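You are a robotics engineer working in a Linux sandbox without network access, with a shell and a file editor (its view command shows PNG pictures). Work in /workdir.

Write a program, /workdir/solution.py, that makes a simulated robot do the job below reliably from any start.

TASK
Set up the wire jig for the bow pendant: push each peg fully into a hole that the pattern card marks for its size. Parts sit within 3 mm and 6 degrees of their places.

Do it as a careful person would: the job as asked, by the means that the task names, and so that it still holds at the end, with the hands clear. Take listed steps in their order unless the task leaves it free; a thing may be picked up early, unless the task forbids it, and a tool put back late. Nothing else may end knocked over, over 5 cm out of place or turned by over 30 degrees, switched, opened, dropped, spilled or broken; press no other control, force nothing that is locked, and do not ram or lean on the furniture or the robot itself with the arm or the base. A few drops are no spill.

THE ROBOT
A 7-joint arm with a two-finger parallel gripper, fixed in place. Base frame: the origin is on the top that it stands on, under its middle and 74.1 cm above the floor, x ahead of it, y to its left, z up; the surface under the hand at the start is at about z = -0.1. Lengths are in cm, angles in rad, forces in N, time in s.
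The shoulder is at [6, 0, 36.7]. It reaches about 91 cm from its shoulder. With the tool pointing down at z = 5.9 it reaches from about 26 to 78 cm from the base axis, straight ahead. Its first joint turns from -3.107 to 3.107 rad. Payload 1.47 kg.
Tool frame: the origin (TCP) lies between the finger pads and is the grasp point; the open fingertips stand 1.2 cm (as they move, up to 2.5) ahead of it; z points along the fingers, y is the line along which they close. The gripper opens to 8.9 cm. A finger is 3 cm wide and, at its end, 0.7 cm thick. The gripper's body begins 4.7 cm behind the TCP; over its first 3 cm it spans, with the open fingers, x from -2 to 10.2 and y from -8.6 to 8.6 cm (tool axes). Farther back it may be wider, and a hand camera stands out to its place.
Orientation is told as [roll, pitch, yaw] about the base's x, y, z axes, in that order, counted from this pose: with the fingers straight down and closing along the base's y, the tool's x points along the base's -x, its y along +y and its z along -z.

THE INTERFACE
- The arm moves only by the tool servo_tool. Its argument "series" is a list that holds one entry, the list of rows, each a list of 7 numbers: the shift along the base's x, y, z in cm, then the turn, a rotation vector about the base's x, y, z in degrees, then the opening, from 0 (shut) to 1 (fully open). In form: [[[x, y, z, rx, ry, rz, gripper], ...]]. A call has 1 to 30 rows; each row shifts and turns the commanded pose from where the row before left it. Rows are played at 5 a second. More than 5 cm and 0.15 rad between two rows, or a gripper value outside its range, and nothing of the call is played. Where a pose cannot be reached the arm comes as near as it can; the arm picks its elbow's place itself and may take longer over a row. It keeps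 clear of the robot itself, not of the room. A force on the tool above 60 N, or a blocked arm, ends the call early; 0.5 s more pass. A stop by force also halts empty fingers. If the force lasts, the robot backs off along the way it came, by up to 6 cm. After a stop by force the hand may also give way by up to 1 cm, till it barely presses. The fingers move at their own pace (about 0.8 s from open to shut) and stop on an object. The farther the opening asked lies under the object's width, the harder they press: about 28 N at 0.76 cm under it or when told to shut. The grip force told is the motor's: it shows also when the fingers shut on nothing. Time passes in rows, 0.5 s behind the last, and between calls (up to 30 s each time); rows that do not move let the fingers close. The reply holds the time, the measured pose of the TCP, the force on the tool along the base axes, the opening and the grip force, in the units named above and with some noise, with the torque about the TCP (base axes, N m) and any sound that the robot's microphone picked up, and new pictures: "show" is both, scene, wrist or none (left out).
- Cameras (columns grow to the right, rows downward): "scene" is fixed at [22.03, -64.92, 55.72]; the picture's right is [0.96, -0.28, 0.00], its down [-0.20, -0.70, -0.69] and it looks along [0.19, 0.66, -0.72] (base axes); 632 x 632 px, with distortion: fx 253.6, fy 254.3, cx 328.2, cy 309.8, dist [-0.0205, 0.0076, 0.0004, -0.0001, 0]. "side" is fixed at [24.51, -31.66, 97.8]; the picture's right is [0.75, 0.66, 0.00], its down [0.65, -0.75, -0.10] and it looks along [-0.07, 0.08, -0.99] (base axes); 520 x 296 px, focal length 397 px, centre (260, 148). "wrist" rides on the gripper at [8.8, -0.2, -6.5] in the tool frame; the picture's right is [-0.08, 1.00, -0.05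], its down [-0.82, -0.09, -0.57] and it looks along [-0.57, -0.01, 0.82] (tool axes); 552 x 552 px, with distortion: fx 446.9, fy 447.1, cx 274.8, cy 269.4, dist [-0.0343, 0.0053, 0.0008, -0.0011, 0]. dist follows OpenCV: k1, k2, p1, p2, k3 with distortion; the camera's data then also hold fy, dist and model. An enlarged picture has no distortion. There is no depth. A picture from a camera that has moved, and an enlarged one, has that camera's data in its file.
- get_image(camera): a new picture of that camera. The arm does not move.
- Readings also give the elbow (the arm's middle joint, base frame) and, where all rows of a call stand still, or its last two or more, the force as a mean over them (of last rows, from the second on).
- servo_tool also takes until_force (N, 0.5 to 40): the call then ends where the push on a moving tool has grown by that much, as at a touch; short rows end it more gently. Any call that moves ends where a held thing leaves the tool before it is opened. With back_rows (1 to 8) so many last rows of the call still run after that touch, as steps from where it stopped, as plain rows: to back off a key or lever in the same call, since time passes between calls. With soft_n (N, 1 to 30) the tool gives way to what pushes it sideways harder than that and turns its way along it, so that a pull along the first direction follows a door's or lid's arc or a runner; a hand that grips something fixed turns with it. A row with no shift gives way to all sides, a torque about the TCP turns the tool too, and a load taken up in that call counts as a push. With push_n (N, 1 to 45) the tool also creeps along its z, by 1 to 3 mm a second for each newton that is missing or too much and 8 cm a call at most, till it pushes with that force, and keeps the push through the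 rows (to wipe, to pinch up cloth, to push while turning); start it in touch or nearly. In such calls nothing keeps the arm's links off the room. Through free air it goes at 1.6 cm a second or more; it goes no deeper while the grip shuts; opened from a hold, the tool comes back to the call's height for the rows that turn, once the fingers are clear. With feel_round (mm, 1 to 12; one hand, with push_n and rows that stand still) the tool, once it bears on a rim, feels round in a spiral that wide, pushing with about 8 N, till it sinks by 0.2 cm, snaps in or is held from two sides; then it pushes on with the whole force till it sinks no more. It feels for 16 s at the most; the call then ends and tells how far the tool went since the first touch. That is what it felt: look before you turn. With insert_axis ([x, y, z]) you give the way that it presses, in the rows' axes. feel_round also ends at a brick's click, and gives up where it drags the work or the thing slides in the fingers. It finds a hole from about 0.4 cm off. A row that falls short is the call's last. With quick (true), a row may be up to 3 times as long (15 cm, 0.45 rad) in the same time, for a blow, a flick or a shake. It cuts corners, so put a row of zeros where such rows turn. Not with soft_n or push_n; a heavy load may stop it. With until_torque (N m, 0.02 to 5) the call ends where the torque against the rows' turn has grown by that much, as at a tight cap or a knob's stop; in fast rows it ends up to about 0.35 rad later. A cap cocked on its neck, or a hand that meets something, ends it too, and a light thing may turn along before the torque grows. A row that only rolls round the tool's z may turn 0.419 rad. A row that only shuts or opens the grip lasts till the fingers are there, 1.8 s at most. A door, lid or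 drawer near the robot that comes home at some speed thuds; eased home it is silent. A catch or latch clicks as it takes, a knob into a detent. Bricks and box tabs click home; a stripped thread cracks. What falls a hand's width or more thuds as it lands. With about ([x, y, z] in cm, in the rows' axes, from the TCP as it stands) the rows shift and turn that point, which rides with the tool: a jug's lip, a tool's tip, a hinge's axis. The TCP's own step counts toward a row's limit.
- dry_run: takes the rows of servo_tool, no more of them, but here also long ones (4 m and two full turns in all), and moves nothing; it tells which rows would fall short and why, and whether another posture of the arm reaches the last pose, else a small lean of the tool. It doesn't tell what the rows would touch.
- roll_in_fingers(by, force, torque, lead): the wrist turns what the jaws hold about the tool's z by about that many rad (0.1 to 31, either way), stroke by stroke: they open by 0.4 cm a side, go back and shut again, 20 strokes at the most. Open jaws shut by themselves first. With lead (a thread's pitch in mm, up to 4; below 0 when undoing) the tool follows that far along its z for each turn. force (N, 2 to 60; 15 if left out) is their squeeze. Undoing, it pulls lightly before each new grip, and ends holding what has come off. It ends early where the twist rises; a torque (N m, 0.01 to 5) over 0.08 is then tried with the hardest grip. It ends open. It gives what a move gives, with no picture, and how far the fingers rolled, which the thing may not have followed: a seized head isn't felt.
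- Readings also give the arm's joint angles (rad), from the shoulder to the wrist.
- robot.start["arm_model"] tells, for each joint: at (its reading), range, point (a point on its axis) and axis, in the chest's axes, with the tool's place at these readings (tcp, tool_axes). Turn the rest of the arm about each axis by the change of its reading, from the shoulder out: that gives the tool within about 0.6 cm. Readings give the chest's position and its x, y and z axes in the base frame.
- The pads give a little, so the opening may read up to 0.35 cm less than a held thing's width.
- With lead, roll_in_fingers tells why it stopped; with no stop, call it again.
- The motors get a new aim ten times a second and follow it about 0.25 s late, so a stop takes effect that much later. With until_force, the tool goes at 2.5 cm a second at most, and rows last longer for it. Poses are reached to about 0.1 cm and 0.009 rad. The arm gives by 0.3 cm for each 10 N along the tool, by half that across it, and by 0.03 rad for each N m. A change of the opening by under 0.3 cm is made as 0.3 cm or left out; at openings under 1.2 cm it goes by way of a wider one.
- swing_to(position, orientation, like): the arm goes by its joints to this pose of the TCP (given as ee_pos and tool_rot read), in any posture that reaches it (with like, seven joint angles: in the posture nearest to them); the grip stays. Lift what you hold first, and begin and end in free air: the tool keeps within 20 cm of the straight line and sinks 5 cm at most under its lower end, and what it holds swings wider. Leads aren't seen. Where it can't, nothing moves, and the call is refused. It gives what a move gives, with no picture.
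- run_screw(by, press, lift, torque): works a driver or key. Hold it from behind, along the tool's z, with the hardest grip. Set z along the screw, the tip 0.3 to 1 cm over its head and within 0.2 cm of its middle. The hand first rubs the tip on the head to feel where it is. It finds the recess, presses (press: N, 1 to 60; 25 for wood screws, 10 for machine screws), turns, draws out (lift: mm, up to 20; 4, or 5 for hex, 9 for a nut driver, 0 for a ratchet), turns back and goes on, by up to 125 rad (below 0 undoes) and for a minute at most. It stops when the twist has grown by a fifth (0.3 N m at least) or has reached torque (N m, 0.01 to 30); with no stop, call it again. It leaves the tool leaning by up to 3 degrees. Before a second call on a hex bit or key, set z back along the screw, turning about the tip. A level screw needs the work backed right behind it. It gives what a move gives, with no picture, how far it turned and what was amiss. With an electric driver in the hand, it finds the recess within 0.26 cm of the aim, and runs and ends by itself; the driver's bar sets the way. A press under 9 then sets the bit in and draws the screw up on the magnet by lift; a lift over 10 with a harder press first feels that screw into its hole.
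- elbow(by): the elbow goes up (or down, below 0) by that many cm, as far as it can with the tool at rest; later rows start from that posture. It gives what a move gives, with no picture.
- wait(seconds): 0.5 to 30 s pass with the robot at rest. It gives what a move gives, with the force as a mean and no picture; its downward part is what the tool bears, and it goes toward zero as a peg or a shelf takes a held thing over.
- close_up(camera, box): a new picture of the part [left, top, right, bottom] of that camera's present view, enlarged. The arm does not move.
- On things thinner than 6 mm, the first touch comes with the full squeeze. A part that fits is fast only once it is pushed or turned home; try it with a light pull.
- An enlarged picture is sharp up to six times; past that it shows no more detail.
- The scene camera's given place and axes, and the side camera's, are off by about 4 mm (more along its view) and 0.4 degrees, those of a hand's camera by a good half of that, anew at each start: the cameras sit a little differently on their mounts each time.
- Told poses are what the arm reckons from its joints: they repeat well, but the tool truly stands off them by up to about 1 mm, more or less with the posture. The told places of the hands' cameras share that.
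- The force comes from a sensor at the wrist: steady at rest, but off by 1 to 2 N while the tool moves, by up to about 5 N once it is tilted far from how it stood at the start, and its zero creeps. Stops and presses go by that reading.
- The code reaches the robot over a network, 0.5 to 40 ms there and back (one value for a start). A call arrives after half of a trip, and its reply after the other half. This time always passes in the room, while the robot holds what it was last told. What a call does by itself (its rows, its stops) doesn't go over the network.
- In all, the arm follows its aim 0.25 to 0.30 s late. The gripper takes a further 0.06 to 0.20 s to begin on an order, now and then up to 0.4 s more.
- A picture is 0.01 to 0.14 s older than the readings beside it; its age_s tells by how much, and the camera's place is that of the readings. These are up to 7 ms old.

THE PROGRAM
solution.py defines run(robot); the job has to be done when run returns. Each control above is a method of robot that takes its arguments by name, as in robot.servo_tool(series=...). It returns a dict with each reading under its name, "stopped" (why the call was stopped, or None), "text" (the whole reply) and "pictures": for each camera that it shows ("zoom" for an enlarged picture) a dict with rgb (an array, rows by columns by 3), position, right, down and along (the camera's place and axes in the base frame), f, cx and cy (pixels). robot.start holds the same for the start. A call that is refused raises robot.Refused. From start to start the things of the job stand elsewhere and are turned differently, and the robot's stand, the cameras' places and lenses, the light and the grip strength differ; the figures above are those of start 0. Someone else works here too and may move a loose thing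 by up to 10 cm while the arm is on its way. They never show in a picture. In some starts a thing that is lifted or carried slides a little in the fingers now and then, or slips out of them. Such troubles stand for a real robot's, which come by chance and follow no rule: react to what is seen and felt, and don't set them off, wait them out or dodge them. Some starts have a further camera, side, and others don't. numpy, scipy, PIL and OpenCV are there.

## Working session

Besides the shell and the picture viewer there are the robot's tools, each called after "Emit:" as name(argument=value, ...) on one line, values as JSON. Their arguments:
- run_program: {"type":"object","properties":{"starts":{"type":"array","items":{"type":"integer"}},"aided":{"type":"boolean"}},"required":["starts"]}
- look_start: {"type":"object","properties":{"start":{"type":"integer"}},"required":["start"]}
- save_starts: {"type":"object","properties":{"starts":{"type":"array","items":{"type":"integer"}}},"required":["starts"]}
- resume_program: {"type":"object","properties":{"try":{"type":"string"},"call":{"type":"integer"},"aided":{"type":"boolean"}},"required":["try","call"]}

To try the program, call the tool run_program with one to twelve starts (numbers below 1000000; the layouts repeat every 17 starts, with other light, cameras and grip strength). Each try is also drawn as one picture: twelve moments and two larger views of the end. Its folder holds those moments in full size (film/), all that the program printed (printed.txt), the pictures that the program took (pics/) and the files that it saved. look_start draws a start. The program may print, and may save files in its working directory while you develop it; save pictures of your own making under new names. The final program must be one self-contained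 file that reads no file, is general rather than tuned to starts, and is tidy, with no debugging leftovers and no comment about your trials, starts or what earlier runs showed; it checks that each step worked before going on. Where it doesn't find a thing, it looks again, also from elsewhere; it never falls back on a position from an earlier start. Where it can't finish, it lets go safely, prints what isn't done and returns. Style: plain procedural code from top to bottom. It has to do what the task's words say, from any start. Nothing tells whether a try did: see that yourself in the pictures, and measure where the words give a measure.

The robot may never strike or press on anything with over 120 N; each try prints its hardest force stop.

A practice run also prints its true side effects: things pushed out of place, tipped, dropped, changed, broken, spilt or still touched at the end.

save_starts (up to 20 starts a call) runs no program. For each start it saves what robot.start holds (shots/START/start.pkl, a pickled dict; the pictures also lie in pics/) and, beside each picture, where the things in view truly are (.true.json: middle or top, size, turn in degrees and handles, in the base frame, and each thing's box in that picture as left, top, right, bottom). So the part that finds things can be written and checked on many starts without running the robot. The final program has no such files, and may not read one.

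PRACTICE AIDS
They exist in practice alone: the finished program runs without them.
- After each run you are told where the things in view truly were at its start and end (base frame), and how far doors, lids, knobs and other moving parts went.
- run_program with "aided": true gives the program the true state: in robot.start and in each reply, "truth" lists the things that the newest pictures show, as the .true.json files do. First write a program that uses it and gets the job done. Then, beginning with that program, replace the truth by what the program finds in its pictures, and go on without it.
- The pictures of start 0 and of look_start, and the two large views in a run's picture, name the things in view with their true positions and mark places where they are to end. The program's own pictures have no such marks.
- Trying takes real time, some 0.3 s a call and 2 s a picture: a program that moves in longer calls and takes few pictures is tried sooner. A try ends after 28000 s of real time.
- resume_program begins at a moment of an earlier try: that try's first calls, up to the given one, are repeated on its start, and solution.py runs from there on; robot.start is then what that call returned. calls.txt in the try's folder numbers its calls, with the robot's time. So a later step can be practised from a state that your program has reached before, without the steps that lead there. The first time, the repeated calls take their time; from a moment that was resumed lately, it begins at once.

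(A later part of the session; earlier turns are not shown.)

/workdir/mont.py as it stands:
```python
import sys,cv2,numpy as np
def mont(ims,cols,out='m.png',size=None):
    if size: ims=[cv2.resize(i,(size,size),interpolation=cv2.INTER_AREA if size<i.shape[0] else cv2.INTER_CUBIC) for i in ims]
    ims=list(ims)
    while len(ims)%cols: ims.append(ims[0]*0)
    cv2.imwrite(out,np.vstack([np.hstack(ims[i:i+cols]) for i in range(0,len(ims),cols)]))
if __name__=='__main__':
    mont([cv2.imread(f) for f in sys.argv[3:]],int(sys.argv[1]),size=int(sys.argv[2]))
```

```bash
cd /workdir; cat src/p5_see.py
```

```text
# ---------------------------------------------------------------- matching outlines

def segments(shot, path):
    """Middles, doubled directions and lengths that a path's pieces have in a picture."""
    pixels = project(shot, path)
    dx, dy = np.moveaxis(np.diff(pixels, axis=-2), -1, 0)
    return ((pixels[..., 1:, :] + pixels[..., :-1, :]) / 2,
            unit(np.stack([dx * dx - dy * dy, 2 * dx * dy], -1)), np.hypot(dx, dy))


def edge_match(shot, path):
    """For each piece of a path: 1 on an edge along it, 0 on nothing, -1 on an edge across it."""
    middles, directions, _ = segments(shot, path)
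    return (sample(shot.edges, middles) * directions).sum(-1)


def shows(shot, points, solids):
    return in_view(shot, project(shot, points)) & ~hidden(points, eye_of(shot)[0], solids)


def screens():
    """The big things that can hide a peg."""
    return stand_solids()[:1] + card_solids()[:1] + [plate_solid()] + world.blocks + world.clutter


def rim_of(half):
    """A path round the top of a box, from the box's middle."""
    ends = np.array([[-1, -1, 1], [1, -1, 1], [1, 1, 1], [-1, 1, 1], [-1, -1, 1]]) * half
    return np.vstack([np.linspace(a, b, 16, endpoint=False) for a, b in zip(ends, ends[1:])]
                     + [ends[-1]])


def fit_box(solid, shots):
    """The box set onto its outline, how well that matches and in how many views it shows."""
    rim = solid.centre + rim_of(solid.half) @ solid.axes.T
    seen = [shows(shot, rim[1:], screens()[:2]) for shot in shots]
    moves = 0.25 * NUDGES
    for _ in range(6):
        centres, axes = solid.centre + moves[:, :3], turn(moves[:, 3:4] * UP / 7) @ solid.axes
        halves = solid.half * (1 + moves[:, 4:] / solid.half[0])
        paths = centres[:, None] + (rim_of(1) * halves[:, None]) @ np.swapaxes(axes, 1, 2)
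        totals = sum(edge_match(shot, paths) @ part for shot, part in zip(shots, seen) if part.any())
        best = np.argmax(totals)
        solid, moves = box(centres[best], halves[best], axes[best]), 0.65 * moves
    return solid, np.max(totals) / (np.sum(seen) + 1), np.sum(seen) / len(rim)


def edge_map(shots, points):
    """The pictures' mean edge field on a level raster that is turned as the plate is."""
    field, views = np.zeros(points.shape[:2] + (2,)), np.full(points.shape[:2], 1.0)
    ways = 0.01 * heading(world.plate.yaw + circle(8)[:4, None, None]) * [[-1], [1]]
    for shot in shots:
        seen = shows(shot, points, screens()[:2])
        if seen.any():
            matches = edge_match(shot, points[seen][:, None] + ways)[..., 0]
            field[seen] += (matches[:2] - matches[2:]).T / 2
            views += seen
    return blur(field / views[..., None], 0.8)


def find_boxes(shots, sizes, taken):
    """Boxes of about one of these sizes on the table, other than the taken ones."""
    step = 0.25
    middle = np.r_[world.plate.middle[:2], world.table + np.mean(sizes, axis=0)[2]]
    points = flat_points(middle, world.plate.axes, (64, 34), step)
    field = edge_map(shots, points)
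    shapes = list(itertools.product(np.array(sizes) / 2, circle(120)[:60]))
    scores, choices = np.zeros(field.shape[:2]), np.zeros(field.shape[:2], int)
    for index, (half, yaw) in enumerate(shapes):
        rim, reach = rim_of(half) @ yawed(yaw).T, int(norm(half) / step) + 1
        columns, rows = (np.round((rim[1:] + rim[:-1]) / 2 / step).astype(int) + reach).T[:2]
        kernel = np.zeros((2 * reach + 1, 2 * reach + 1))
        kernel[rows, columns] = np.repeat([1, -1, 1, -1], 16) / 64
        score = cv2.filter2D(np.float32(field @ heading(2 * yaw)[:2]), -1, kernel)
        choices[score > scores], scores = index, np.maximum(score, scores)
    found = []
    for row, column in list(zip(*peaks(scores, 6, 0.15)))[:60]:
        half, yaw = shapes[choices[row, column]]
        solid = box(points[row, column] - half[2] * UP, half, yawed(world.plate.yaw + yaw))
        inner = solid.centre + rim_of(half * [0.7, 0.7, 0]) @ solid.axes.T
        if all(distance_to(other, inner).min() > 0 for other in taken + found):
            solid, match, views = fit_box(solid, shots)
            trace("box", solid.centre, solid.half * 2, round(scores[row, column], 2), round(match, 2), round(views, 1))  # DEV
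            if match > 0.55 and views > 1.7:
                found.append(solid)
    return found


# ---------------------------------------------------------------- finding pegs

def make_peg(size, middle, axis):
    """A peg by the middle of its head and the direction from its pin to its head."""
    return Record(size=size, middle=middle, axis=axis, radius=HEAD_RADII[size] * world.scale)


def axes_about(axis):
    across = unit(np.cross(UP, axis) if abs(axis[2]) < 0.999 else np.cross(axis, [1.0, 0, 0]))
    return np.column_stack([np.cross(across, axis), across, axis])


def peg_solids(peg):
    """Head and pin."""
    head, pin, thin = np.array([HEAD_LENGTH / 2, PIN_LENGTH / 2, PIN_RADIUS]) * world.scale
    axes = axes_about(peg.axis)
    return [box(peg.middle, [peg.radius, peg.radius, head], axes, is_round=True),
            box(peg.middle - (head + pin) * peg.axis, [thin, thin, pin], axes, is_round=True)]


def cylinder_outlines(middles, axes, radius, half, eye):
    """Paths over what shows of cylinders: the near end, a side, half the far end, a side."""
    toward = eye - middles
    along = (toward * axes).sum(-1, keepdims=True)
    out = toward - along * axes
    edge = np.arccos(np.minimum(radius / norm(out), 1))[:, None]
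    angles = (edge * np.r_[np.ones(22), np.linspace(1, -1, 9), -np.ones(6)]
              + np.r_[circle(16), np.zeros(21)])[..., None]
    levels = np.r_[np.ones(16), np.linspace(1, -1, 7), -np.ones(7), np.linspace(-1, 1, 7)][:, None]
    out = unit(out) * np.reshape(radius, (-1, 1))
    return (middles[:, None] + half * levels * (np.sign(along) * axes)[:, None]
            + np.cos(angles) * out[:, None] + np.sin(angles) * np.cross(axes, out)[:, None])


def peg_outlines(peg, middles, axes, eye):
    head, pin = peg_solids(peg)
    return [cylinder_outlines(middles - norm(part.centre - head.centre) * axes, axes,
                              part.half[0], part.half[2], eye) for part in (head, pin)]


def outline_weights(peg, shot, solids):
    """The share that each piece has of a peg's outline in a picture; nought where it is hidden."""
    eye, points, weights = eye_of(shot)[0], [], []
    paths = peg_outlines(peg, peg.middle[None], peg.axis[None], eye)
    for (path,), other_part in zip(paths, peg_solids(peg)[::-1]):
        points.append((path[1:] + path[:-1]) / 2)
        rays = points[-1] + np.linspace(-2, 2, 21)[:, None, None] * unit(eye - points[-1])
        is_free = (distance_to(other_part, rays) > 0.04).all(0)
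        weights.append(segments(shot, path)[2] * OUTLINE_WEIGHTS * is_free)
    return np.hstack(weights) / np.sum(weights) * shows(shot, np.vstack(points), solids)


def peg_match(peg, middles, axes, shots, solids):
    """How well outlines of poses near the peg's match, and in how many views it shows."""
    total, views = np.zeros(len(middles)), 0.0
    for shot in shots:
        weights = outline_weights(peg, shot, solids)
        if weights.sum() > 0.3:
            paths = peg_outlines(peg, middles, axes, eye_of(shot)[0])
            total += np.hstack([edge_match(shot, path) for path in paths]) @ weights
            views += weights.sum()
    return total / (views + 1e-6), views


def has_its_colour(peg, shots):
    """Small pegs are gold, medium ones black and large ones white."""
    inside = peg.middle + 0.5 * peg.radius * NUDGES[::9, :3]
    colours = np.vstack([(sample(shot.colour, project(shot, inside)) - shot.usual)
                         [shows(shot, inside, screens())] for shot in shots] + [np.zeros(3)])
    yellow, bright = np.median(colours[:, 0] - colours[:, 2]), np.median(colours[:, 1])
    return (yellow > 0.25, yellow < 0.3 and bright < -0.2, yellow < 0.3 and bright > -0.35)[peg.size]


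def floor_under(points):
    """The height of the table, the plate or the block under each point."""
    heights = np.full(points.shape[:-1], world.table)
    for solid in [plate_solid()] + world.blocks + world.clutter:
        inside = (np.abs((points - solid.centre) @ solid.axes) < solid.half)[..., :2].all(-1)
        heights[inside] = solid.centre[2] + solid.half[2]
    return heights


def depths_of(radius, axes):
    """How far the head and the pin reach down from the head's middle."""
    upright, level = axes[..., 2] * world.scale, norm(axes[..., :2])
    return (HEAD_LENGTH / 2 * np.abs(upright) + radius * level,
            (HEAD_LENGTH / 2 + PIN_LENGTH) * upright + PIN_RADIUS * level)


def oddness(radius, middles, axes):
    """What speaks against poses: floating, sinking where there is no hole, leaning, pin up."""
    floor, (head, pin) = floor_under(middles), depths_of(radius, axes)
    height, lowest = middles[:, 2] - floor, np.maximum(head, pin)
    off_floor = np.maximum(height - lowest, np.where(floor > world.table, head, lowest) - height)
    lean = np.minimum(np.abs(axes[:, 2]), norm(axes[:, :2]))
    return (0.4 * np.maximum(off_floor - 0.05, 0) + 0.1 * np.minimum(lean, 0.25)
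            + 0.08 * (axes[:, 2] < -0.9) * (floor > world.table))


def fit_peg(peg, shots, step=0.16):
    """The resting peg set onto its outlines, with its match and the number of its views."""
    shots = [shot for shot in shots if in_view(shot, project(shot, peg.middle))]
    solids = screens()
    for _ in range(12):
        middles = peg.middle + step * NUDGES[:, :3]
        axes = unit(peg.axis + step * NUDGES[:, 3:] @ axes_about(peg.axis)[:, :2].T)
        matches, views = peg_match(peg, middles, axes, shots, solids)
        matches -= oddness(peg.radius, middles, axes)
        best = np.argmax(matches)
        peg = make_peg(peg.size, middles[best], axes[best])
        step *= 0.9 if matches[best] > matches[0] + 0.02 else 0.5
        if step < 0.02:
            break
    peg.match, peg.views, peg.shots = matches[best], views, shots
    if abs(peg.axis[2]) > 0.99 or abs(peg.axis[2]) < 0.12:
        peg.axis = unit(peg.axis * ([0, 0, 1] if abs(peg.axis[2]) > 0.5 else [1, 1, 0]))
    return peg


def busy_spots(shots, middle, half):
    """Spots on the floor where the pictures show edges of several directions close together."""
    spots = flat_points(middle, world.plate.axes, half, 0.25).reshape(-1, 3)
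    spots[:, 2] = floor_under(spots)
    total, views = np.zeros(len(spots)), np.zeros(len(spots))
    for shot in shots:
        edges = shot.edges * (norm(shot.edges) > 0.4)[..., None]
        busy = blur(norm(edges), 9) - norm(blur(edges, 9))
        seen = shows(shot, spots + 1.2 * UP, screens())
        total[seen] += sample(busy, project(shot, spots[seen] + 1.2 * UP))
        views += seen
    return spots[(views >= 2) & (total > 0.07 * views)]


def likely_pegs(shots, spots):
    """For each spot the resting peg whose head matches best there, best first."""
    poses = [(UP, PIN_LENGTH), (-UP, 0)] + [(way, 0) for way in heading(circle(16)[:8])]
    poses += [(unit(way + 0.8 * UP), 0) for way in heading(circle(10))]
    sizes = np.repeat(range(3), len(poses))
    axes, lifts = (np.array(column * 3) for column in zip(*poses))
    radii, half = np.array(HEAD_RADII)[sizes] * world.scale, HEAD_LENGTH * world.scale / 2
    rises = np.outer(lifts * world.scale + depths_of(radii, axes)[0], UP)
    tiles = np.unique(np.floor(spots / [3, 3, 0.1]), axis=0, return_inverse=True)[1].ravel()
    solids, ranked = screens(), []
    for tile in set(tiles):
        places = spots[tiles == tile]
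        middle = places.mean(0)
        total, views = np.zeros((len(places), len(axes))), np.full(len(places), 0.4)
        for shot in shots:
            seen = shows(shot, places + 1.2 * UP, solids)
            if seen.any():
                outlines = cylinder_outlines(middle + rises, axes, radii, half, eye_of(shot)[0])
                pixels, directions, lengths = segments(shot, outlines)
                lengths *= OUTLINE_WEIGHTS
                directions *= (lengths / lengths.sum(1, keepdims=True))[..., None]
                shifts = project(shot, places[seen] + 1.2 * UP) - project(shot, middle + 1.2 * UP)
                edges = sample(shot.edges, np.float32(pixels) + np.float32(shifts)[:, None, None])
                total[seen] += np.einsum("sokc,okc->so", edges, np.float32(directions))
                views += seen
        ranked += zip(total.max(1) / views, places, total.argmax(1))
    ranked.sort(key=lambda entry: -entry[0])
    return [(match, make_peg(sizes[pose], place + rises[pose], axes[pose]))
            for match, place, pose in ranked if match > 0.23]


def find_pegs(shots, middle, half):
    """The pegs that show in at least two of the pictures within a patch of the table."""
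    pegs, tried = [], []
    for rough, guess in likely_pegs(shots, busy_spots(shots, middle, half)):
        if (any(norm(guess.middle - other.middle) < 0.6 for other in tried)
                or any(norm(guess.middle - peg.middle) < peg.radius + 0.55 for peg in pegs)):
            continue
        tried.append(guess)
        peg = max((fit_peg(make_peg(guess.size, guess.middle, end * guess.axis), shots)
                   for end in (1, -1)), key=lambda fitted: fitted.match)
        peg.rough = rough  # DEV
        if hasattr(DEV, 'all'): DEV.all.append(peg)  # DEV
        is_apart = all(norm(peg.middle - other.middle) > 0.9 * (peg.radius + other.radius)
                       for other in pegs)
        if is_apart and peg.match > 0.5 and peg.views > 1.5 and has_its_colour(peg, shots):
            pegs.append(peg)
    return pegs


def in_room(held, position, axes):
    return make_peg(held.size, position + axes @ held.middle, axes @ held.axis)


def in_hand(peg, position, axes):
    return make_peg(peg.size, (peg.middle - position) @ axes, peg.axis @ axes)


def tip_of(peg):
    return peg.middle - (HEAD_LENGTH / 2 + PIN_LENGTH) * world.scale * peg.axis


def see_held(shot):
    """Correct how the peg is thought to sit between the pads, in which it may have slid."""
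    peg = before = in_room(arm.held, shot.tool, shot.tool_axes)
    closing = shot.tool_axes[:, 1]
    across = unit(np.cross(closing, peg.middle - eye_of(shot)[0]))
    for reach in (1.0, 0.25, 0.08):
        moves = reach * lattice(np.linspace(-1, 1, 21), (-0.1, 0, 0.1), np.linspace(-0.7, 0.7, 15))
        middles = peg.middle + moves[:, :2] @ [across, closing]
        axes = turn(moves[:, 2:] * closing) @ peg.axis
        matches = peg_match(peg, middles, axes, [shot], [])[0]
        change = norm(middles - before.middle) + 2 * norm(axes - before.axis)
        best = np.argmax(matches - 0.15 * np.tanh(1.5 * change))
        peg = make_peg(peg.size, middles[best], axes[best])
    trace("  held", matches[best], "moved", (peg.middle - before.middle) @ shot.tool_axes, math.degrees(np.cross(before.axis, peg.axis) @ closing))  # DEV
    if matches[best] > 0.3:
        arm.held = in_hand(peg, shot.tool, shot.tool_axes)
```

```bash
cd /workdir; cat src/p6_plan.py src/p7_survey.py
```

```text
# ---------------------------------------------------------------- planning grips

def pads_beyond(middles, ways):
    """How far the pads reach from points in given directions, all in the tool frame."""
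    ends = np.array([[-PAD_HALF, 0, PAD_END], [PAD_HALF, 0, PAD_END]])
    return ((ends - middles[..., None, :]) * ways[..., None, :]).sum(-1).max(-1)


def pin_free(middles, axes):
    """How far the pin of a held peg stands out below the pads once the peg is upright."""
    free = (HEAD_LENGTH / 2 + PIN_LENGTH) * world.scale - pads_beyond(middles, -axes)
    return np.where((axes[..., 2] < -0.6) & (axes[..., 0] > -0.68), free, -1.0)


def on_pads(points):
    return (np.abs(points[..., 0]) < PAD_HALF - 0.2) & (points[..., 2] < PAD_END - 0.2)


def reachable(positions, axes, width, solids):
    """Joint angles over the poses, and a cost that is endless where the hand can't come down."""
    joints, costs = np.zeros((len(axes), 7)), np.full(len(axes), np.inf)
    left = np.ones(len(axes), bool)
    for posture in POSTURES:
        if left.any():
            low, fits = inverse(positions[left], axes[left], posture=posture)
            high, fits_high = inverse(positions[left] + HOVER * UP, axes[left], low)
            gap = np.minimum(body_gap(low, width, solids), body_gap(high, width, solids))
            fits &= fits_high & (gap > 0.4) & (np.abs(high - low).max(1) < 0.8)
            cost = (0.4 * np.maximum(2 - gap, 0) + np.maximum(np.abs(low[:, 6]) - 2.6, 0)
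                    + np.maximum(0.9 - low[:, 3], 0) + 0.05 * norm(high - arm.joints))
            joints[left], costs[left] = high, np.where(fits, cost, np.inf)
            left = np.isinf(costs) & (norm((positions - arm.pivots[0])[:, :2]) < 30)
    return joints, costs


def crowding(positions, axes, width, solids):
    """A cost for fingers that come close to the solids, endless where they'd touch."""
    balls = finger_balls(width, 0.4)
    gap = tool_gap(balls[balls[:, 2] > -0.6], positions, axes, solids)
    return np.where(gap > 0.08, 6 * np.maximum(0.65 - gap, 0) ** 2, np.inf)


def grip_turns(peg):
    """Tool axes that close the pads on the head's sides or, if it lies, on the peg's ends."""
    if abs(peg.axis[2]) > 0.99:
        rows = lattice(circle(24), np.radians(range(-49, 50, 7)), [0])
    else:
        yaws = math.atan2(peg.axis[1], peg.axis[0]) + circle(4)
        rows = lattice(yaws[::2], np.radians(range(-64, 65, 4)), (0, -0.15, 0.15, -0.3, 0.3))
        if abs(peg.axis[2]) < 0.12:
            rows = np.vstack([rows, lattice(yaws[1::2], np.radians(range(-56, 57, 8)), [0])])
    return (turn(rows[:, 2:] * peg.axis) @ turn(rows[:, :1] * UP)
            @ turn(rows[:, 1:2] * [0, 1, 0]) @ TOOL_DOWN)


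def hold_cost(peg, middles, axes):
    """A cost for ways to hold a peg: least if it's firm and the pin can go straight in."""
    shares = np.linspace(-0.47, 0.47, 20)[:, None, None] * HEAD_LENGTH * world.scale
    contact = on_pads(middles + shares * axes).mean(0)
    by_ends = np.abs(axes[:, 1]) > 0.9
    free = pin_free(middles, axes)
    down = unit(UP - axes[:, 2:] * axes)
    drop = pads_beyond(middles, down) - peg.radius
    can_lie = (drop < 0.6) & (down[:, 2] > 0.5) & (down[:, 0] < 0.6)
    next_step = np.select([free > 0.5, free > 0.2, can_lie],
                          [1.5 * np.maximum(1.3 - free, 0), 4, 5 + 3 * np.maximum(drop + 0.1, 0)],
                          np.inf)
    return (np.where(contact > 0.12, 5 * np.maximum(0.65 - contact, 0) ** 2, np.inf) + next_step
            + 0.3 * np.abs(middles[:, 0]) + by_ends * (2 - 3 * drop))


def plan_grip(peg):
    """The best way to take hold of a peg, or None."""
    solids, turns = obstacles(but=peg), grip_turns(peg)
    turn_costs = reachable(peg.middle - 2.6 * turns[:, :, 2] + UP, turns, 3.0, solids)[1]
    turn_costs += norm(turns[:, :2, 2]) + 4 * np.abs(turns[:, 2, 1])
    for middle, axes in world.failed_grips:
        if norm(middle - peg.middle) < 1.5:
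            turn_costs += 2.5 * (norm(turn_between(turns, axes)) < 0.4)
    seats = lattice(np.linspace(-2.2, 2.2, 23), [0], np.arange(1.3, 3.5, 0.1))
    which = np.repeat(np.flatnonzero(np.isfinite(turn_costs)), len(seats))
    axes, middles = turns[which], np.resize(seats, (len(which), 3))
    held_axes = peg.axis @ axes
    middles[:, 1] = held_axes[:, 1] * PIN_LENGTH * world.scale / 2
    positions = peg.middle - (axes @ middles[..., None])[..., 0]
    widths = np.where(np.abs(held_axes[:, 1]) > 0.9,
                      (HEAD_LENGTH + PIN_LENGTH) * world.scale, 2 * peg.radius)
    lowest = (peg.middle[2] - pads_beyond(middles, -axes[:, 2])
              - np.abs(axes[:, 2, 1]) * (widths / 2 + 1.1))
    costs = turn_costs[which] + hold_cost(peg, middles, held_axes)
    costs[lowest < floor_under(peg.middle[None])[0] + 0.1] = np.inf
    around = [solid for solid in solids if corners(solid)[:, 2].max() > peg.middle[2] - 0.45
              or distance_to(solid, np.r_[peg.middle[:2], solid.centre[2]]) > 0]
    order, best = np.argsort(costs)[:np.isfinite(costs).sum()], None
    for batch in np.array_split(order, 1 + len(order) // 300):
        if not len(batch) or (best and best.cost < costs[batch[0]] + 0.1):
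            break
        for width, slack in itertools.product(set(widths[batch]), (1.0, 0.7, 0.45)):
            rows = batch[widths[batch] == width]
            totals = (costs[rows] + 1.5 * (1 - slack)
                      + crowding(positions[rows], axes[rows], width + slack, around))
            better = totals < (best.cost if best else np.inf)
            if better.any():
                rows, totals = rows[better], totals[better]
                joints, reach = reachable(positions[rows], axes[rows], width + slack, solids)
                index = np.argmin(np.where(np.isfinite(reach), totals, np.inf))
                if np.isfinite(reach[index]):
                    best = Record(position=positions[rows[index]], axes=axes[rows[index]],
                                  joints=joints[index], width=width, opening=width + slack,
                                  cost=totals[index])
    return best


def poses_for(held, is_upright, middles, count=24):
    """Tool poses, turned all round, that have the held peg upright or level at these places."""
    axis = TOOL_DOWN @ held.axis
    tilt = turn_onto(axis, UP if is_upright else unit(axis * [1, 1, 0]))
    axes = np.tile(turn(circle(count)[:, None] * UP) @ tilt @ TOOL_DOWN, (len(middles), 1, 1))
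    return np.repeat(middles, count, axis=0) - axes @ held.middle, axes


def seated(hole):
    middle = world.plate.holes[hole] + HEAD_LENGTH * world.scale / 2 * UP
    return make_peg(world.pattern[hole], middle, UP)


def open_holes(size):
    return [hole for hole, marked in world.pattern.items()
            if marked == size and hole not in world.placed]


def plan_insertion(holes):
    """The hole that the held peg gets to best, with the tool's pose over it, or None."""
    positions, axes = poses_for(arm.held, True, [seated(hole).middle for hole in holes])
    joints, costs = reachable(positions, axes, arm.width + LET_GO, obstacles())
    pegs = world.loose + [seated(hole) for hole in world.placed]
    costs += crowding(positions, axes, arm.width + LET_GO,
                      [solid for peg in pegs for solid in peg_solids(peg)] + card_solids())
    costs += np.repeat([world.failed_holes.count(hole) for hole in holes], len(costs) // len(holes))
    best = np.argmin(costs)
    if np.isinf(costs[best]):
        return None
    return Record(hole=holes[best * len(holes) // len(costs)], position=positions[best],
                  axes=axes[best], joints=joints[best])


def bare_spots():
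    """Spots on the table that have nothing near them and look plain all round."""
    spots = flat_points(world.plate.middle, world.plate.axes, (48, 28), 4.0).reshape(-1, 3)
    spots[:, 2] = world.table
    spots = spots[gap_of(spots[:, None], 0.0, obstacles()[:-1], 6.0) > 5]
    patches = spots[:, None] + flat_points(np.zeros(3), np.eye(3), (4, 4), 0.5).reshape(-1, 3)
    plain, views = np.zeros((2,) + patches.shape[:2])
    for shot in world.shots:
        seen, pixels = shows(shot, patches, screens()), project(shot, patches)
        tint = sample(shot.colour, pixels) - shot.usual
        plain += (seen & (norm(sample(blur(shot.edges, 2.5), pixels)) < 0.3)
                  & (np.abs(tint[..., 0] - tint[..., 2]) < 0.2))
        views += seen
    return spots[(plain > 0.5 * views).mean(1) > 0.97]


def plan_set_down():
    """Where to stand or lay the held peg so that it can be gripped better, or None."""
    held, spots, solids = arm.held, bare_spots(), obstacles()
    if not len(spots):
        return None
    is_upright = pin_free(held.middle, held.axis) > 0.15
    height = depths_of(held.radius, UP)[1] if is_upright else held.radius
    positions, axes = poses_for(held, is_upright, spots + height * UP, 12)
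    joints, costs = reachable(positions, axes, arm.width + LET_GO, solids)
    middles, ways = positions + axes @ held.middle, axes @ held.axis
    next_axes = (turn(np.arctan2(ways[:, 1:2], ways[:, :1]) * UP)
                 @ turn([0, 0 if is_upright else 1.05, 0]) @ TOOL_DOWN)
    next_costs = reachable(middles - 3 * next_axes[:, :, 2] + UP, next_axes, 3.0, solids)[1]
    costs += np.minimum(next_costs, 4) + 0.02 * (norm(positions - arm.position)
                                                 + norm(middles - world.plate.middle))
    best = np.argmin(costs)
    trace("  set down", len(spots), is_upright, middles[best], ways[best], costs[best], next_costs[best])  # DEV
    if np.isinf(costs[best]):
        return None
    return Record(position=positions[best], axes=axes[best], joints=joints[best])


# ---------------------------------------------------------------- keeping track of the table

def views_round(spot, distance, count):
    angles = circle(count) + world.dice.uniform(0, 2 * math.pi)
    return list(filter(None, [look_at(spot, distance, 0.4 * way - UP) for way in heading(angles)]))


def follow_plate(shots):
    """Refine the plate's place from pictures; false if it isn't where it was."""
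    sightings = [sight_dots(shot, world.plate) for shot in shots]
    expected = sum(in_view(shot, project(shot, world.plate.holes)).sum() for shot in shots)
    if sum(which.sum() for _, which, _ in sightings) < max(5, 0.2 * expected):
        trace("PLATE few", [w.sum() for _, w, _ in sightings], expected)  # DEV
        return False
    plate = fit_grid(world.plate, sightings, [0, 1, 3])
    misses = np.hstack([norm(project(shot, plate.holes[which]) - pixels)
                        for shot, which, pixels in sightings])
    trace("  plate", len(misses), expected, np.median(misses), plate.middle - world.plate.middle)  # DEV
    if np.median(misses) > 2 or norm(plate.holes - world.plate.holes).max() > 0.3:
        return False
    world.plate = plate
    return True


def look_at_plate():
    """Pictures of the plate from three sides, after finding it anew; none if it is gone."""
    side, back = bench_axes()
    for distance, way in zip((28, 36, 36, 36, 36, 44), (0, -back, side, -side, back, 0)):
        shot = look_at(world.plate.middle + 6 * way, distance)
        plate = shot and find_plate(shot)
        world.plate = plate or world.plate
        if shot and follow_plate([shot]):
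            shots = [shot] + views_round(world.plate.middle, 28, 2)
            if follow_plate(shots):
                return shots
    return []


def is_there(peg, shots):
    match, views = peg_match(peg, peg.middle[None], peg.axis[None], shots, screens())
    return views > 0.8 and match[0] > 0.3 and has_its_colour(peg, shots)


def note_pegs(pegs, seen_closely=False):
    """Sort pegs into those that stand in a hole marked for them and the loose ones."""
    for peg in pegs:
        hole = int(np.argmin(norm(world.plate.holes - peg.middle)))
        depth = world.plate.middle[2] - tip_of(peg)[2]
        is_over = norm((peg.middle - world.plate.holes[hole])[:2]) < 0.4
        if is_over and world.pattern.get(hole) == peg.size and peg.axis[2] > 0.99 and depth > 0.35:
            world.placed.add(hole)
        elif not (is_over and hole in world.placed):
            trace("  loose", peg.size, peg.middle, peg.axis, peg.match, peg.views)  # DEV
            leans = 0 < abs(peg.axis[2]) < 0.99
            peg.is_sure = seen_closely or (peg.views > 2.8 and peg.match > 0.55 and not leans)
            world.loose.append(peg)


def is_short_of_pegs():
    return any(sum(peg.size == size for peg in world.loose) < len(open_holes(size))
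               for size in range(3))


def survey():
    """Find out afresh where everything is, looking farther out while a peg is missing."""
    DEV.tag = "survey"  # DEV
    world.clutter = [box([0, 0, world.table], [200, 200, 5.5])]
    shots = look_at_plate()
    if not shots:
        return False
    world.clutter, unknown = [], world.clutter
    world.blocks, world.loose = [], []
    world.placed = {hole for hole in world.placed if is_there(seated(hole), shots)}
    world.pressed &= world.placed
    trace("survey placed", len(world.placed), len(world.pressed))  # DEV
    side, back = bench_axes()
    for places in SURVEY_RINGS:
        if not is_short_of_pegs():
            break
        world.clutter = unknown
        for along, across in places + world.dice.uniform(-1.5, 1.5, 2):
            shots += filter(None, [look_at(world.plate.middle + along * side + across * back, 28)])
        taken = stand_solids() + card_solids()[:2] + [plate_solid()]
        world.blocks = find_boxes(shots, [BLOCK_SIZE * world.scale], taken)
        world.clutter = find_boxes(shots, ANVIL_SIZES, taken + world.blocks)
        trace("boxes", [b.centre for b in world.blocks + world.clutter])  # DEV
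        world.clutter += [box(anvil.centre + 2.6 * UP, [2.6, 2.6, 1.6], anvil.axes)
                          for anvil in world.clutter]
        world.loose, world.shots = [], shots
        note_pegs(find_pegs(shots, world.plate.middle, (68, 38)))
    return True


def look_closely(spot):
    """Find the pegs round a spot anew in close views; false if there is none."""
    DEV.tag = "close"  # DEV
    world.loose.append(make_peg(LARGE, spot, UP))
    pegs = find_pegs(views_round(spot, 20, 3), spot, (4.5, 4.5))
    world.loose = [old for old in world.loose
                   if norm(old.middle - [spot, *(peg.middle for peg in pegs)]).min() > 1.1]
    note_pegs(pegs, seen_closely=True)
    return bool(pegs)
```

```bash
cd /workdir; cat src/p8_act.py dev/hooks.py dev/off.py
```

```text
# ---------------------------------------------------------------- handling pegs

def still_held():
    if arm.held is not None and arm.width < arm.opening + 0.35:
        trace("LOST", arm.width)  # DEV
        arm.held = None
    return arm.held is not None


def hover_over(plan):
    return travel(plan.position + HOVER * UP, plan.axes, plan.joints)


def rise_from(plan):
    move_by((plan.position[2] + HOVER - arm.position[2]) * UP, step=1.0)


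def lower_to(position, axes):
    """Come down onto a pose exactly; false if something is in the way."""
    return move_to(position, axes, step=0.5, until_force=4) and settle(position, axes)


def let_go():
    if still_held():
        arm.held = None
        set_opening(arm.width + LET_GO)


def pick_up(peg, grip):
    """Check from above that the peg is still there, take hold of it and lift it."""
    DEV.tag = "pick"  # DEV
    trace("PICK", peg.size, peg.middle, peg.axis, "cost", grip.cost, "seat", in_hand(peg, grip.position, grip.axes).middle, peg.axis @ grip.axes, grip.joints)  # DEV
    world.failed_grips.append((peg.middle, grip.axes))
    set_opening(grip.opening)
    if not hover_over(grip):
        trace("NO WAY")  # DEV
        return False
    shot, held = take_shot(), in_hand(peg, grip.position, grip.axes)
    glimpse = fit_peg(peg, [shot], step=0.08)
    trace("  glimpse", glimpse.match, glimpse.views, glimpse.middle - peg.middle, true_near(peg))  # DEV
    if glimpse.views > 0.3 and (glimpse.match < 0.3 or norm(glimpse.middle - peg.middle) > 0.45):
        trace("GONE")  # DEV
        return False
    seen = fit_peg(peg, peg.shots + [shot] * 3, step=0.05)
    axes = turn_onto(peg.axis, seen.axis) @ grip.axes
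    position = seen.middle - axes @ held.middle
    position[2] = grip.position[2]
    if lower_to(position + 2.2 * UP, axes):
        move_to(position, axes, step=0.25, until_force=3)
    trace("  down", arm.position - position, true_near(seen))  # DEV
    if norm(position - arm.position) < 0.3:
        set_opening(grip.width - 0.8)
        trace("  width", arm.width, grip.width, arm.force)  # DEV
        if abs(arm.width - grip.width) < 0.3:
            arm.held = in_hand(seen, arm.position, arm.axes)
            arm.held.middle[1] = held.middle[1]
        else:
            set_opening(grip.opening)
    rise_from(grip)
    if still_held():
        world.failed_grips.pop()
    return still_held()


def probe_hole(hole, offset):
    """Lower the held peg upright onto a hole until it meets something; true if the pin is in."""
    axes = turn_onto(arm.axes @ arm.held.axis, UP) @ arm.axes
    on_rim = world.plate.holes[hole] + offset - axes @ tip_of(arm.held)
    lower_to(on_rim + 0.4 * UP, axes)
    full_depth = min(pin_free(arm.held.middle, arm.held.axis), PIN_LENGTH * world.scale)
    move_by((on_rim[2] - full_depth - 0.6 - arm.position[2]) * UP, step=0.08, until_force=6)
    trace("  probe", HOLE_NAMES[hole], on_rim - arm.position, full_depth, arm.force)  # DEV
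    return still_held() and on_rim[2] - arm.position[2] > 0.6 * full_depth


def see_held_on_plate():
    """With the pin resting on the plate, one picture tells exactly where it is."""
    DEV.tag = "touch"  # DEV
    shot = take_shot()
    see_held(shot)
    tip, eye = tip_of(in_room(arm.held, shot.tool, shot.tool_axes)), eye_of(shot)[0]
    slide = (tip - eye) * (world.plate.middle[2] - tip[2]) / (tip - eye)[2]
    arm.held.middle += slide @ shot.tool_axes
    trace("  on plate", slide, true_near(in_room(arm.held, shot.tool, shot.tool_axes)))  # DEV
    return follow_plate([shot])


def carry_to_hole():
    """Bring the held peg over an open hole and check both there; return the plan, or None."""
    holes = open_holes(arm.held.size)
    for _ in range(4):
        can_go_in = still_held() and pin_free(arm.held.middle, arm.held.axis) > 0.42
        plan = plan_insertion(holes) if can_go_in else None
        if plan is None or not hover_over(plan):
            trace("  no insertion", can_go_in, plan is None)  # DEV
            return None
        DEV.tag = "hole"  # DEV
        shot, tip = take_shot(), tip_of(arm.held)
        if still_held():
            see_held(shot)
            trace("  over", HOLE_NAMES[plan.hole], true_near(in_room(arm.held, shot.tool, shot.tool_axes)), arm.joints)  # DEV
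            if follow_plate([shot]):
                if norm(tip_of(arm.held) - tip) < 0.35:
                    return plan
            elif not look_at_plate():
                return None
    return None


def insert():
    """Set the held peg's pin into a hole marked for it, and leave it there."""
    plan = carry_to_hole()
    if plan is None:
        return False
    for attempt, offset in enumerate([0, 0, 0, *0.14 * heading(circle(6))]):
        if probe_hole(plan.hole, offset):
            let_go()
            world.placed.add(plan.hole)
            break
        if not still_held() or (attempt < 2 and not see_held_on_plate()):
            break
        if pin_free(arm.held.middle, arm.held.axis) < 0.4:
            break
        move_by(0.5 * UP)
    rise_from(plan)
    if plan.hole not in world.placed:
        trace("INSERT FAILED")  # DEV
        world.failed_holes.append(plan.hole)
    return plan.hole in world.placed


def set_down(grip):
    """Put the held peg on a bare spot, or else back where it was; return where it is."""
    for plan in filter(None, (plan_set_down(), grip)):
        if hover_over(plan) or not still_held():
            break
    if not still_held():
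        return None
    start = arm.position
    if move_by((1.0 - HOVER) * UP, step=0.5, until_force=3):
        move_by((world.table - arm.position[2]) * UP, step=0.1, until_force=2.5)
    spot = arm.position + arm.axes @ arm.held.middle
    let_go()
    move_by(start - arm.position, step=1.0)
    return spot


def press_home(hole):
    """Push on a peg's top with the fingertips, and feel that its head is down on the plate."""
    under_tips = make_peg(SMALL, (PAD_END + HEAD_LENGTH * world.scale / 2) * UP, -UP)
    positions, axes = poses_for(under_tips, True, [seated(hole).middle])
    joints, costs = reachable(positions, axes, arm.width, obstacles())
    best = np.argmin(costs + 0.3 * norm(joints - arm.joints))
    plan = Record(position=positions[best], axes=axes[best], joints=joints[best])
    set_opening(0.3)
    if np.isinf(costs[best]) or not hover_over(plan):
        trace("NO PRESS POSE")  # DEV
        return False
    if lower_to(plan.position + 1.2 * UP, plan.axes):
        for force in (14, 26, 38):
            met = not move_by(-3 * UP, step=0.1, until_force=force)
            trace("  press", HOLE_NAMES[hole], force, met, arm.position - plan.position, arm.force)  # DEV
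            if not met or arm.position[2] < plan.position[2] + 0.15:
                break
        if met and abs(arm.position[2] - plan.position[2] + 0.15) < 0.3:
            world.pressed.add(hole)
    rise_from(plan)
    return hole in world.pressed


# ---------------------------------------------------------------- the job

def next_grip():
    """A peg that is still needed and a grip on it; fallen ones first, while there is room."""
    needed = [peg for peg in world.loose if open_holes(peg.size)]
    for peg in sorted(needed, key=lambda peg: (
            sum(norm(middle - peg.middle) < 1.5 for middle, _ in world.failed_grips),
            peg.axis[2] > 0.99, norm(peg.middle - arm.position))):
        grip = plan_grip(peg)
        if grip is not None:
            return peg, grip
        trace("NO GRIP", peg.size, peg.middle, peg.axis)  # DEV
    return None, None


def move_pegs():
    """Bring over peg after peg, until none is left or something isn't as expected."""
    for _ in range(2 * len(world.pattern)):
        if not all([press_home(hole) for hole in world.placed - world.pressed]):
            return
        peg, grip = next_grip()
        if peg is None:
            return
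        if not peg.is_sure:
            spot = peg.middle
        elif not pick_up(peg, grip):
            return
        elif insert():
            continue
        else:
            spot = set_down(grip) if still_held() else None
        if spot is None or not look_closely(spot):
            return


def set_up_jig():
    """Do the job; return what kept it from being done, or None."""
    if not locate_plate():
        return "the jig plate wasn't found, so no peg is set"
    if not read_card():
        return "the pattern card couldn't be read, so no peg is set"
    if not measure_jig():
        return "the jig plate couldn't be measured, so no peg is set"
    for rounds_left in range(12, -1, -1):
        if not survey():
            return "the jig plate was lost from view"
        if len(world.pressed) == len(world.pattern):
            return None
        if rounds_left:
            move_pegs()
    return "not every peg could be found and set"


def run(robot):
    set_up_arm(robot)
    vars(world).update(
        plate=None, card=None, pattern={}, table=0.0, scale=1.0, shots=[], blocks=[], loose=[],
        clutter=[box([0, 0, 0], [200, 200, 5.5])], placed=set(), pressed=set(), failed_grips=[],
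        failed_holes=[], dice=np.random.default_rng(0))
    trouble = set_up_jig()
    trace("END", trouble, time.time() - DEV.t0, time.process_time())  # DEV
    if trouble is None:
        print(f"All {len(world.pattern)} pegs are pushed home in their marked holes.")
        return
    print(f"Not done: {trouble}.")
    for hole in sorted(set(world.pattern) - world.pressed):
        print(f"{HOLE_NAMES[hole]} has no {SIZE_NAMES[world.pattern[hole]]} peg pushed home.")

import pickle, time, copy, os, sys
DEV = Record(n=0, tag='', t0=time.time(), truth={}, log=None)
np.set_printoptions(precision=2, suppress=True, linewidth=170)
def trace(*a):
    if DEV.log is None: DEV.log = open('log.txt', 'w')
    print(f'[{DEV.n}]', *[round(float(x), 2) if isinstance(x, (float, np.floating)) else x for x in a], file=DEV.log, flush=True)
def keep(picture):
    os.makedirs('k', exist_ok=True)
    a = {k: v for k, v in vars(arm).items() if k != 'robot'}
    w = {k: v for k, v in vars(world).items() if k not in ('shots','bare')}
    w['loose'] = [Record(**{k: v for k, v in vars(p).items() if k != 'shots'}) for p in w.get('loose', [])]
    p = dict(picture); p['rgb'] = cv2.imencode('.png', picture['rgb'])[1]
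    pickle.dump(dict(picture=p, arm=a, world=w, tag=DEV.tag, truth=DEV.truth), open(f'k/{DEV.n:03d}.pkl', 'wb'))
    DEV.n += 1
_take_readings = take_readings
def take_readings(reply):
    if reply.get('truth'): DEV.truth = reply['truth']
    if reply.get('sound'): trace('SOUND', reply['sound'])
    if reply.get('stopped') and 'grown' not in reply['stopped'] and 'touch' not in reply['stopped']: trace('STOP', reply['stopped'][:150])
    return _take_readings(reply)
def true_near(peg):
    T = [t for t in DEV.truth if t['name'].endswith(' peg')]
    if not T: return ''
    c = peg.middle - 0.45 * world.scale * peg.axis
    t = min(T, key=lambda t: norm(c - t['centre']))
    return f"err {c - t['centre']} tilt {math.degrees(math.acos(np.clip(peg.axis[2], -1, 1))):.0f}/{t['tilt']}"
import sys,glob,os,pickle,time,json
sys.path.insert(0,'/workdir')
from mont import mont
src=''.join(open(f).read() for f in sorted(glob.glob('/workdir/src/p*.py')))
open('/tmp/all.py','w').write(src)
exec(compile(src,'/tmp/all.py','exec'),globals())
np.set_printoptions(precision=2, suppress=True, linewidth=170)
DEV=Record(v=False,tag='')
def trace(*a):
    if DEV.v: print(*a)
def keep(p): pass
def load(f,state=True):
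    d=pickle.load(open(f,'rb')); p=d['picture']; p['rgb']=cv2.imdecode(p['rgb'],1)
    cal=(getattr(arm,'lens_shift',np.zeros(3)),getattr(arm,'lens_turn',np.eye(3)))
    vars(arm).update(d['arm'])
    arm.limits=np.array([[-2.894,2.894],[-.6,1.9],[-2.894,2.894],[.62,3.109],[-2.894,2.894],[-1.498,2.947],[-2.894,2.894]])
    if state: vars(world).update(d['world'])
    else: arm.lens_shift,arm.lens_turn=cal
    s=make_shot(p); s.rgb=p['rgb']; s.tag=d['tag']; s.file=f; return s
def blank():
    world.card = world.plate = None; world.blocks=[]; world.clutter=[]; world.loose=[]; world.placed={}; world.table=-0.4; world.scale=0.97
    arm.lens_shift,arm.lens_turn=np.zeros(3),np.eye(3)
def bgr(s): return s.rgb[:,:,::-1].copy()
def dots(im,px,col,r=1,k=1):
    for p in px.reshape(-1,2):
        if np.abs(p).max()<5000: cv2.circle(im,(int(round((p[0]+.5)*k-.5)),int(round((p[1]+.5)*k-.5))),r,col,-1)
def scene(d):
    blank(); T=pickle.load(open(d+'/truth.pkl','rb')); tp=[t for t in T if 'plate' in t['name']][0]; tc=[t for t in T if 'card' in t['name']][0]
    fs=sorted(glob.glob(d+'/k/*.pkl'))
    if not os.path.exists(d+'/cal.pkl'):
        S=[load(f,False) for f in fs]; C=[s for s in S if s.tag=='cal']; world.plate=find_plate(C[0])
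        calibrate([s for s in S if s.tag!='card'],np.mean([tp['foot_top_z'][1],tp['foot_top_z'][0]+1.6*tp['size'][0]/23.1,tp['centre'][2]+0.8*tp['size'][0]/23.1]))
        y=math.radians(tc['yaw']); world.card=grid_record([*(np.array(tc['centre'])+yawed(y)@[0,-1.7,0.92]),y,3.4],CARD_SLOPE)
        pickle.dump((vars(world),arm.lens_shift,arm.lens_turn),open(d+'/cal.pkl','wb'))
    w,arm.lens_shift,arm.lens_turn=pickle.load(open(d+'/cal.pkl','rb')); vars(world).update(w)
    return [load(f,False) for f in fs],T
def crop(s,peg,R=40,k=3,draw=True,at=None):
    c=project(s,peg.middle if at is None else at); M=np.array([[k,0,k*(R-c[0])],[0,k,k*(R-c[1])]])
    im=cv2.warpAffine(bgr(s),M,(2*R*k,2*R*k),flags=cv2.INTER_CUBIC); im=(255*(im/255.)**0.7).astype(np.uint8)
    if draw:
        for path in peg_outlines(peg,peg.middle[None],peg.axis[None],eye_of(s)[0]):
            for p in project(s,path[0])*k+M[:,2]: cv2.circle(im,(int(round(p[0])),int(round(p[1]))),1,(0,0,255),-1)
    return im
def label(im,t): cv2.putText(im,t,(3,14),0,0.45,(0,255,0),1); return im
```

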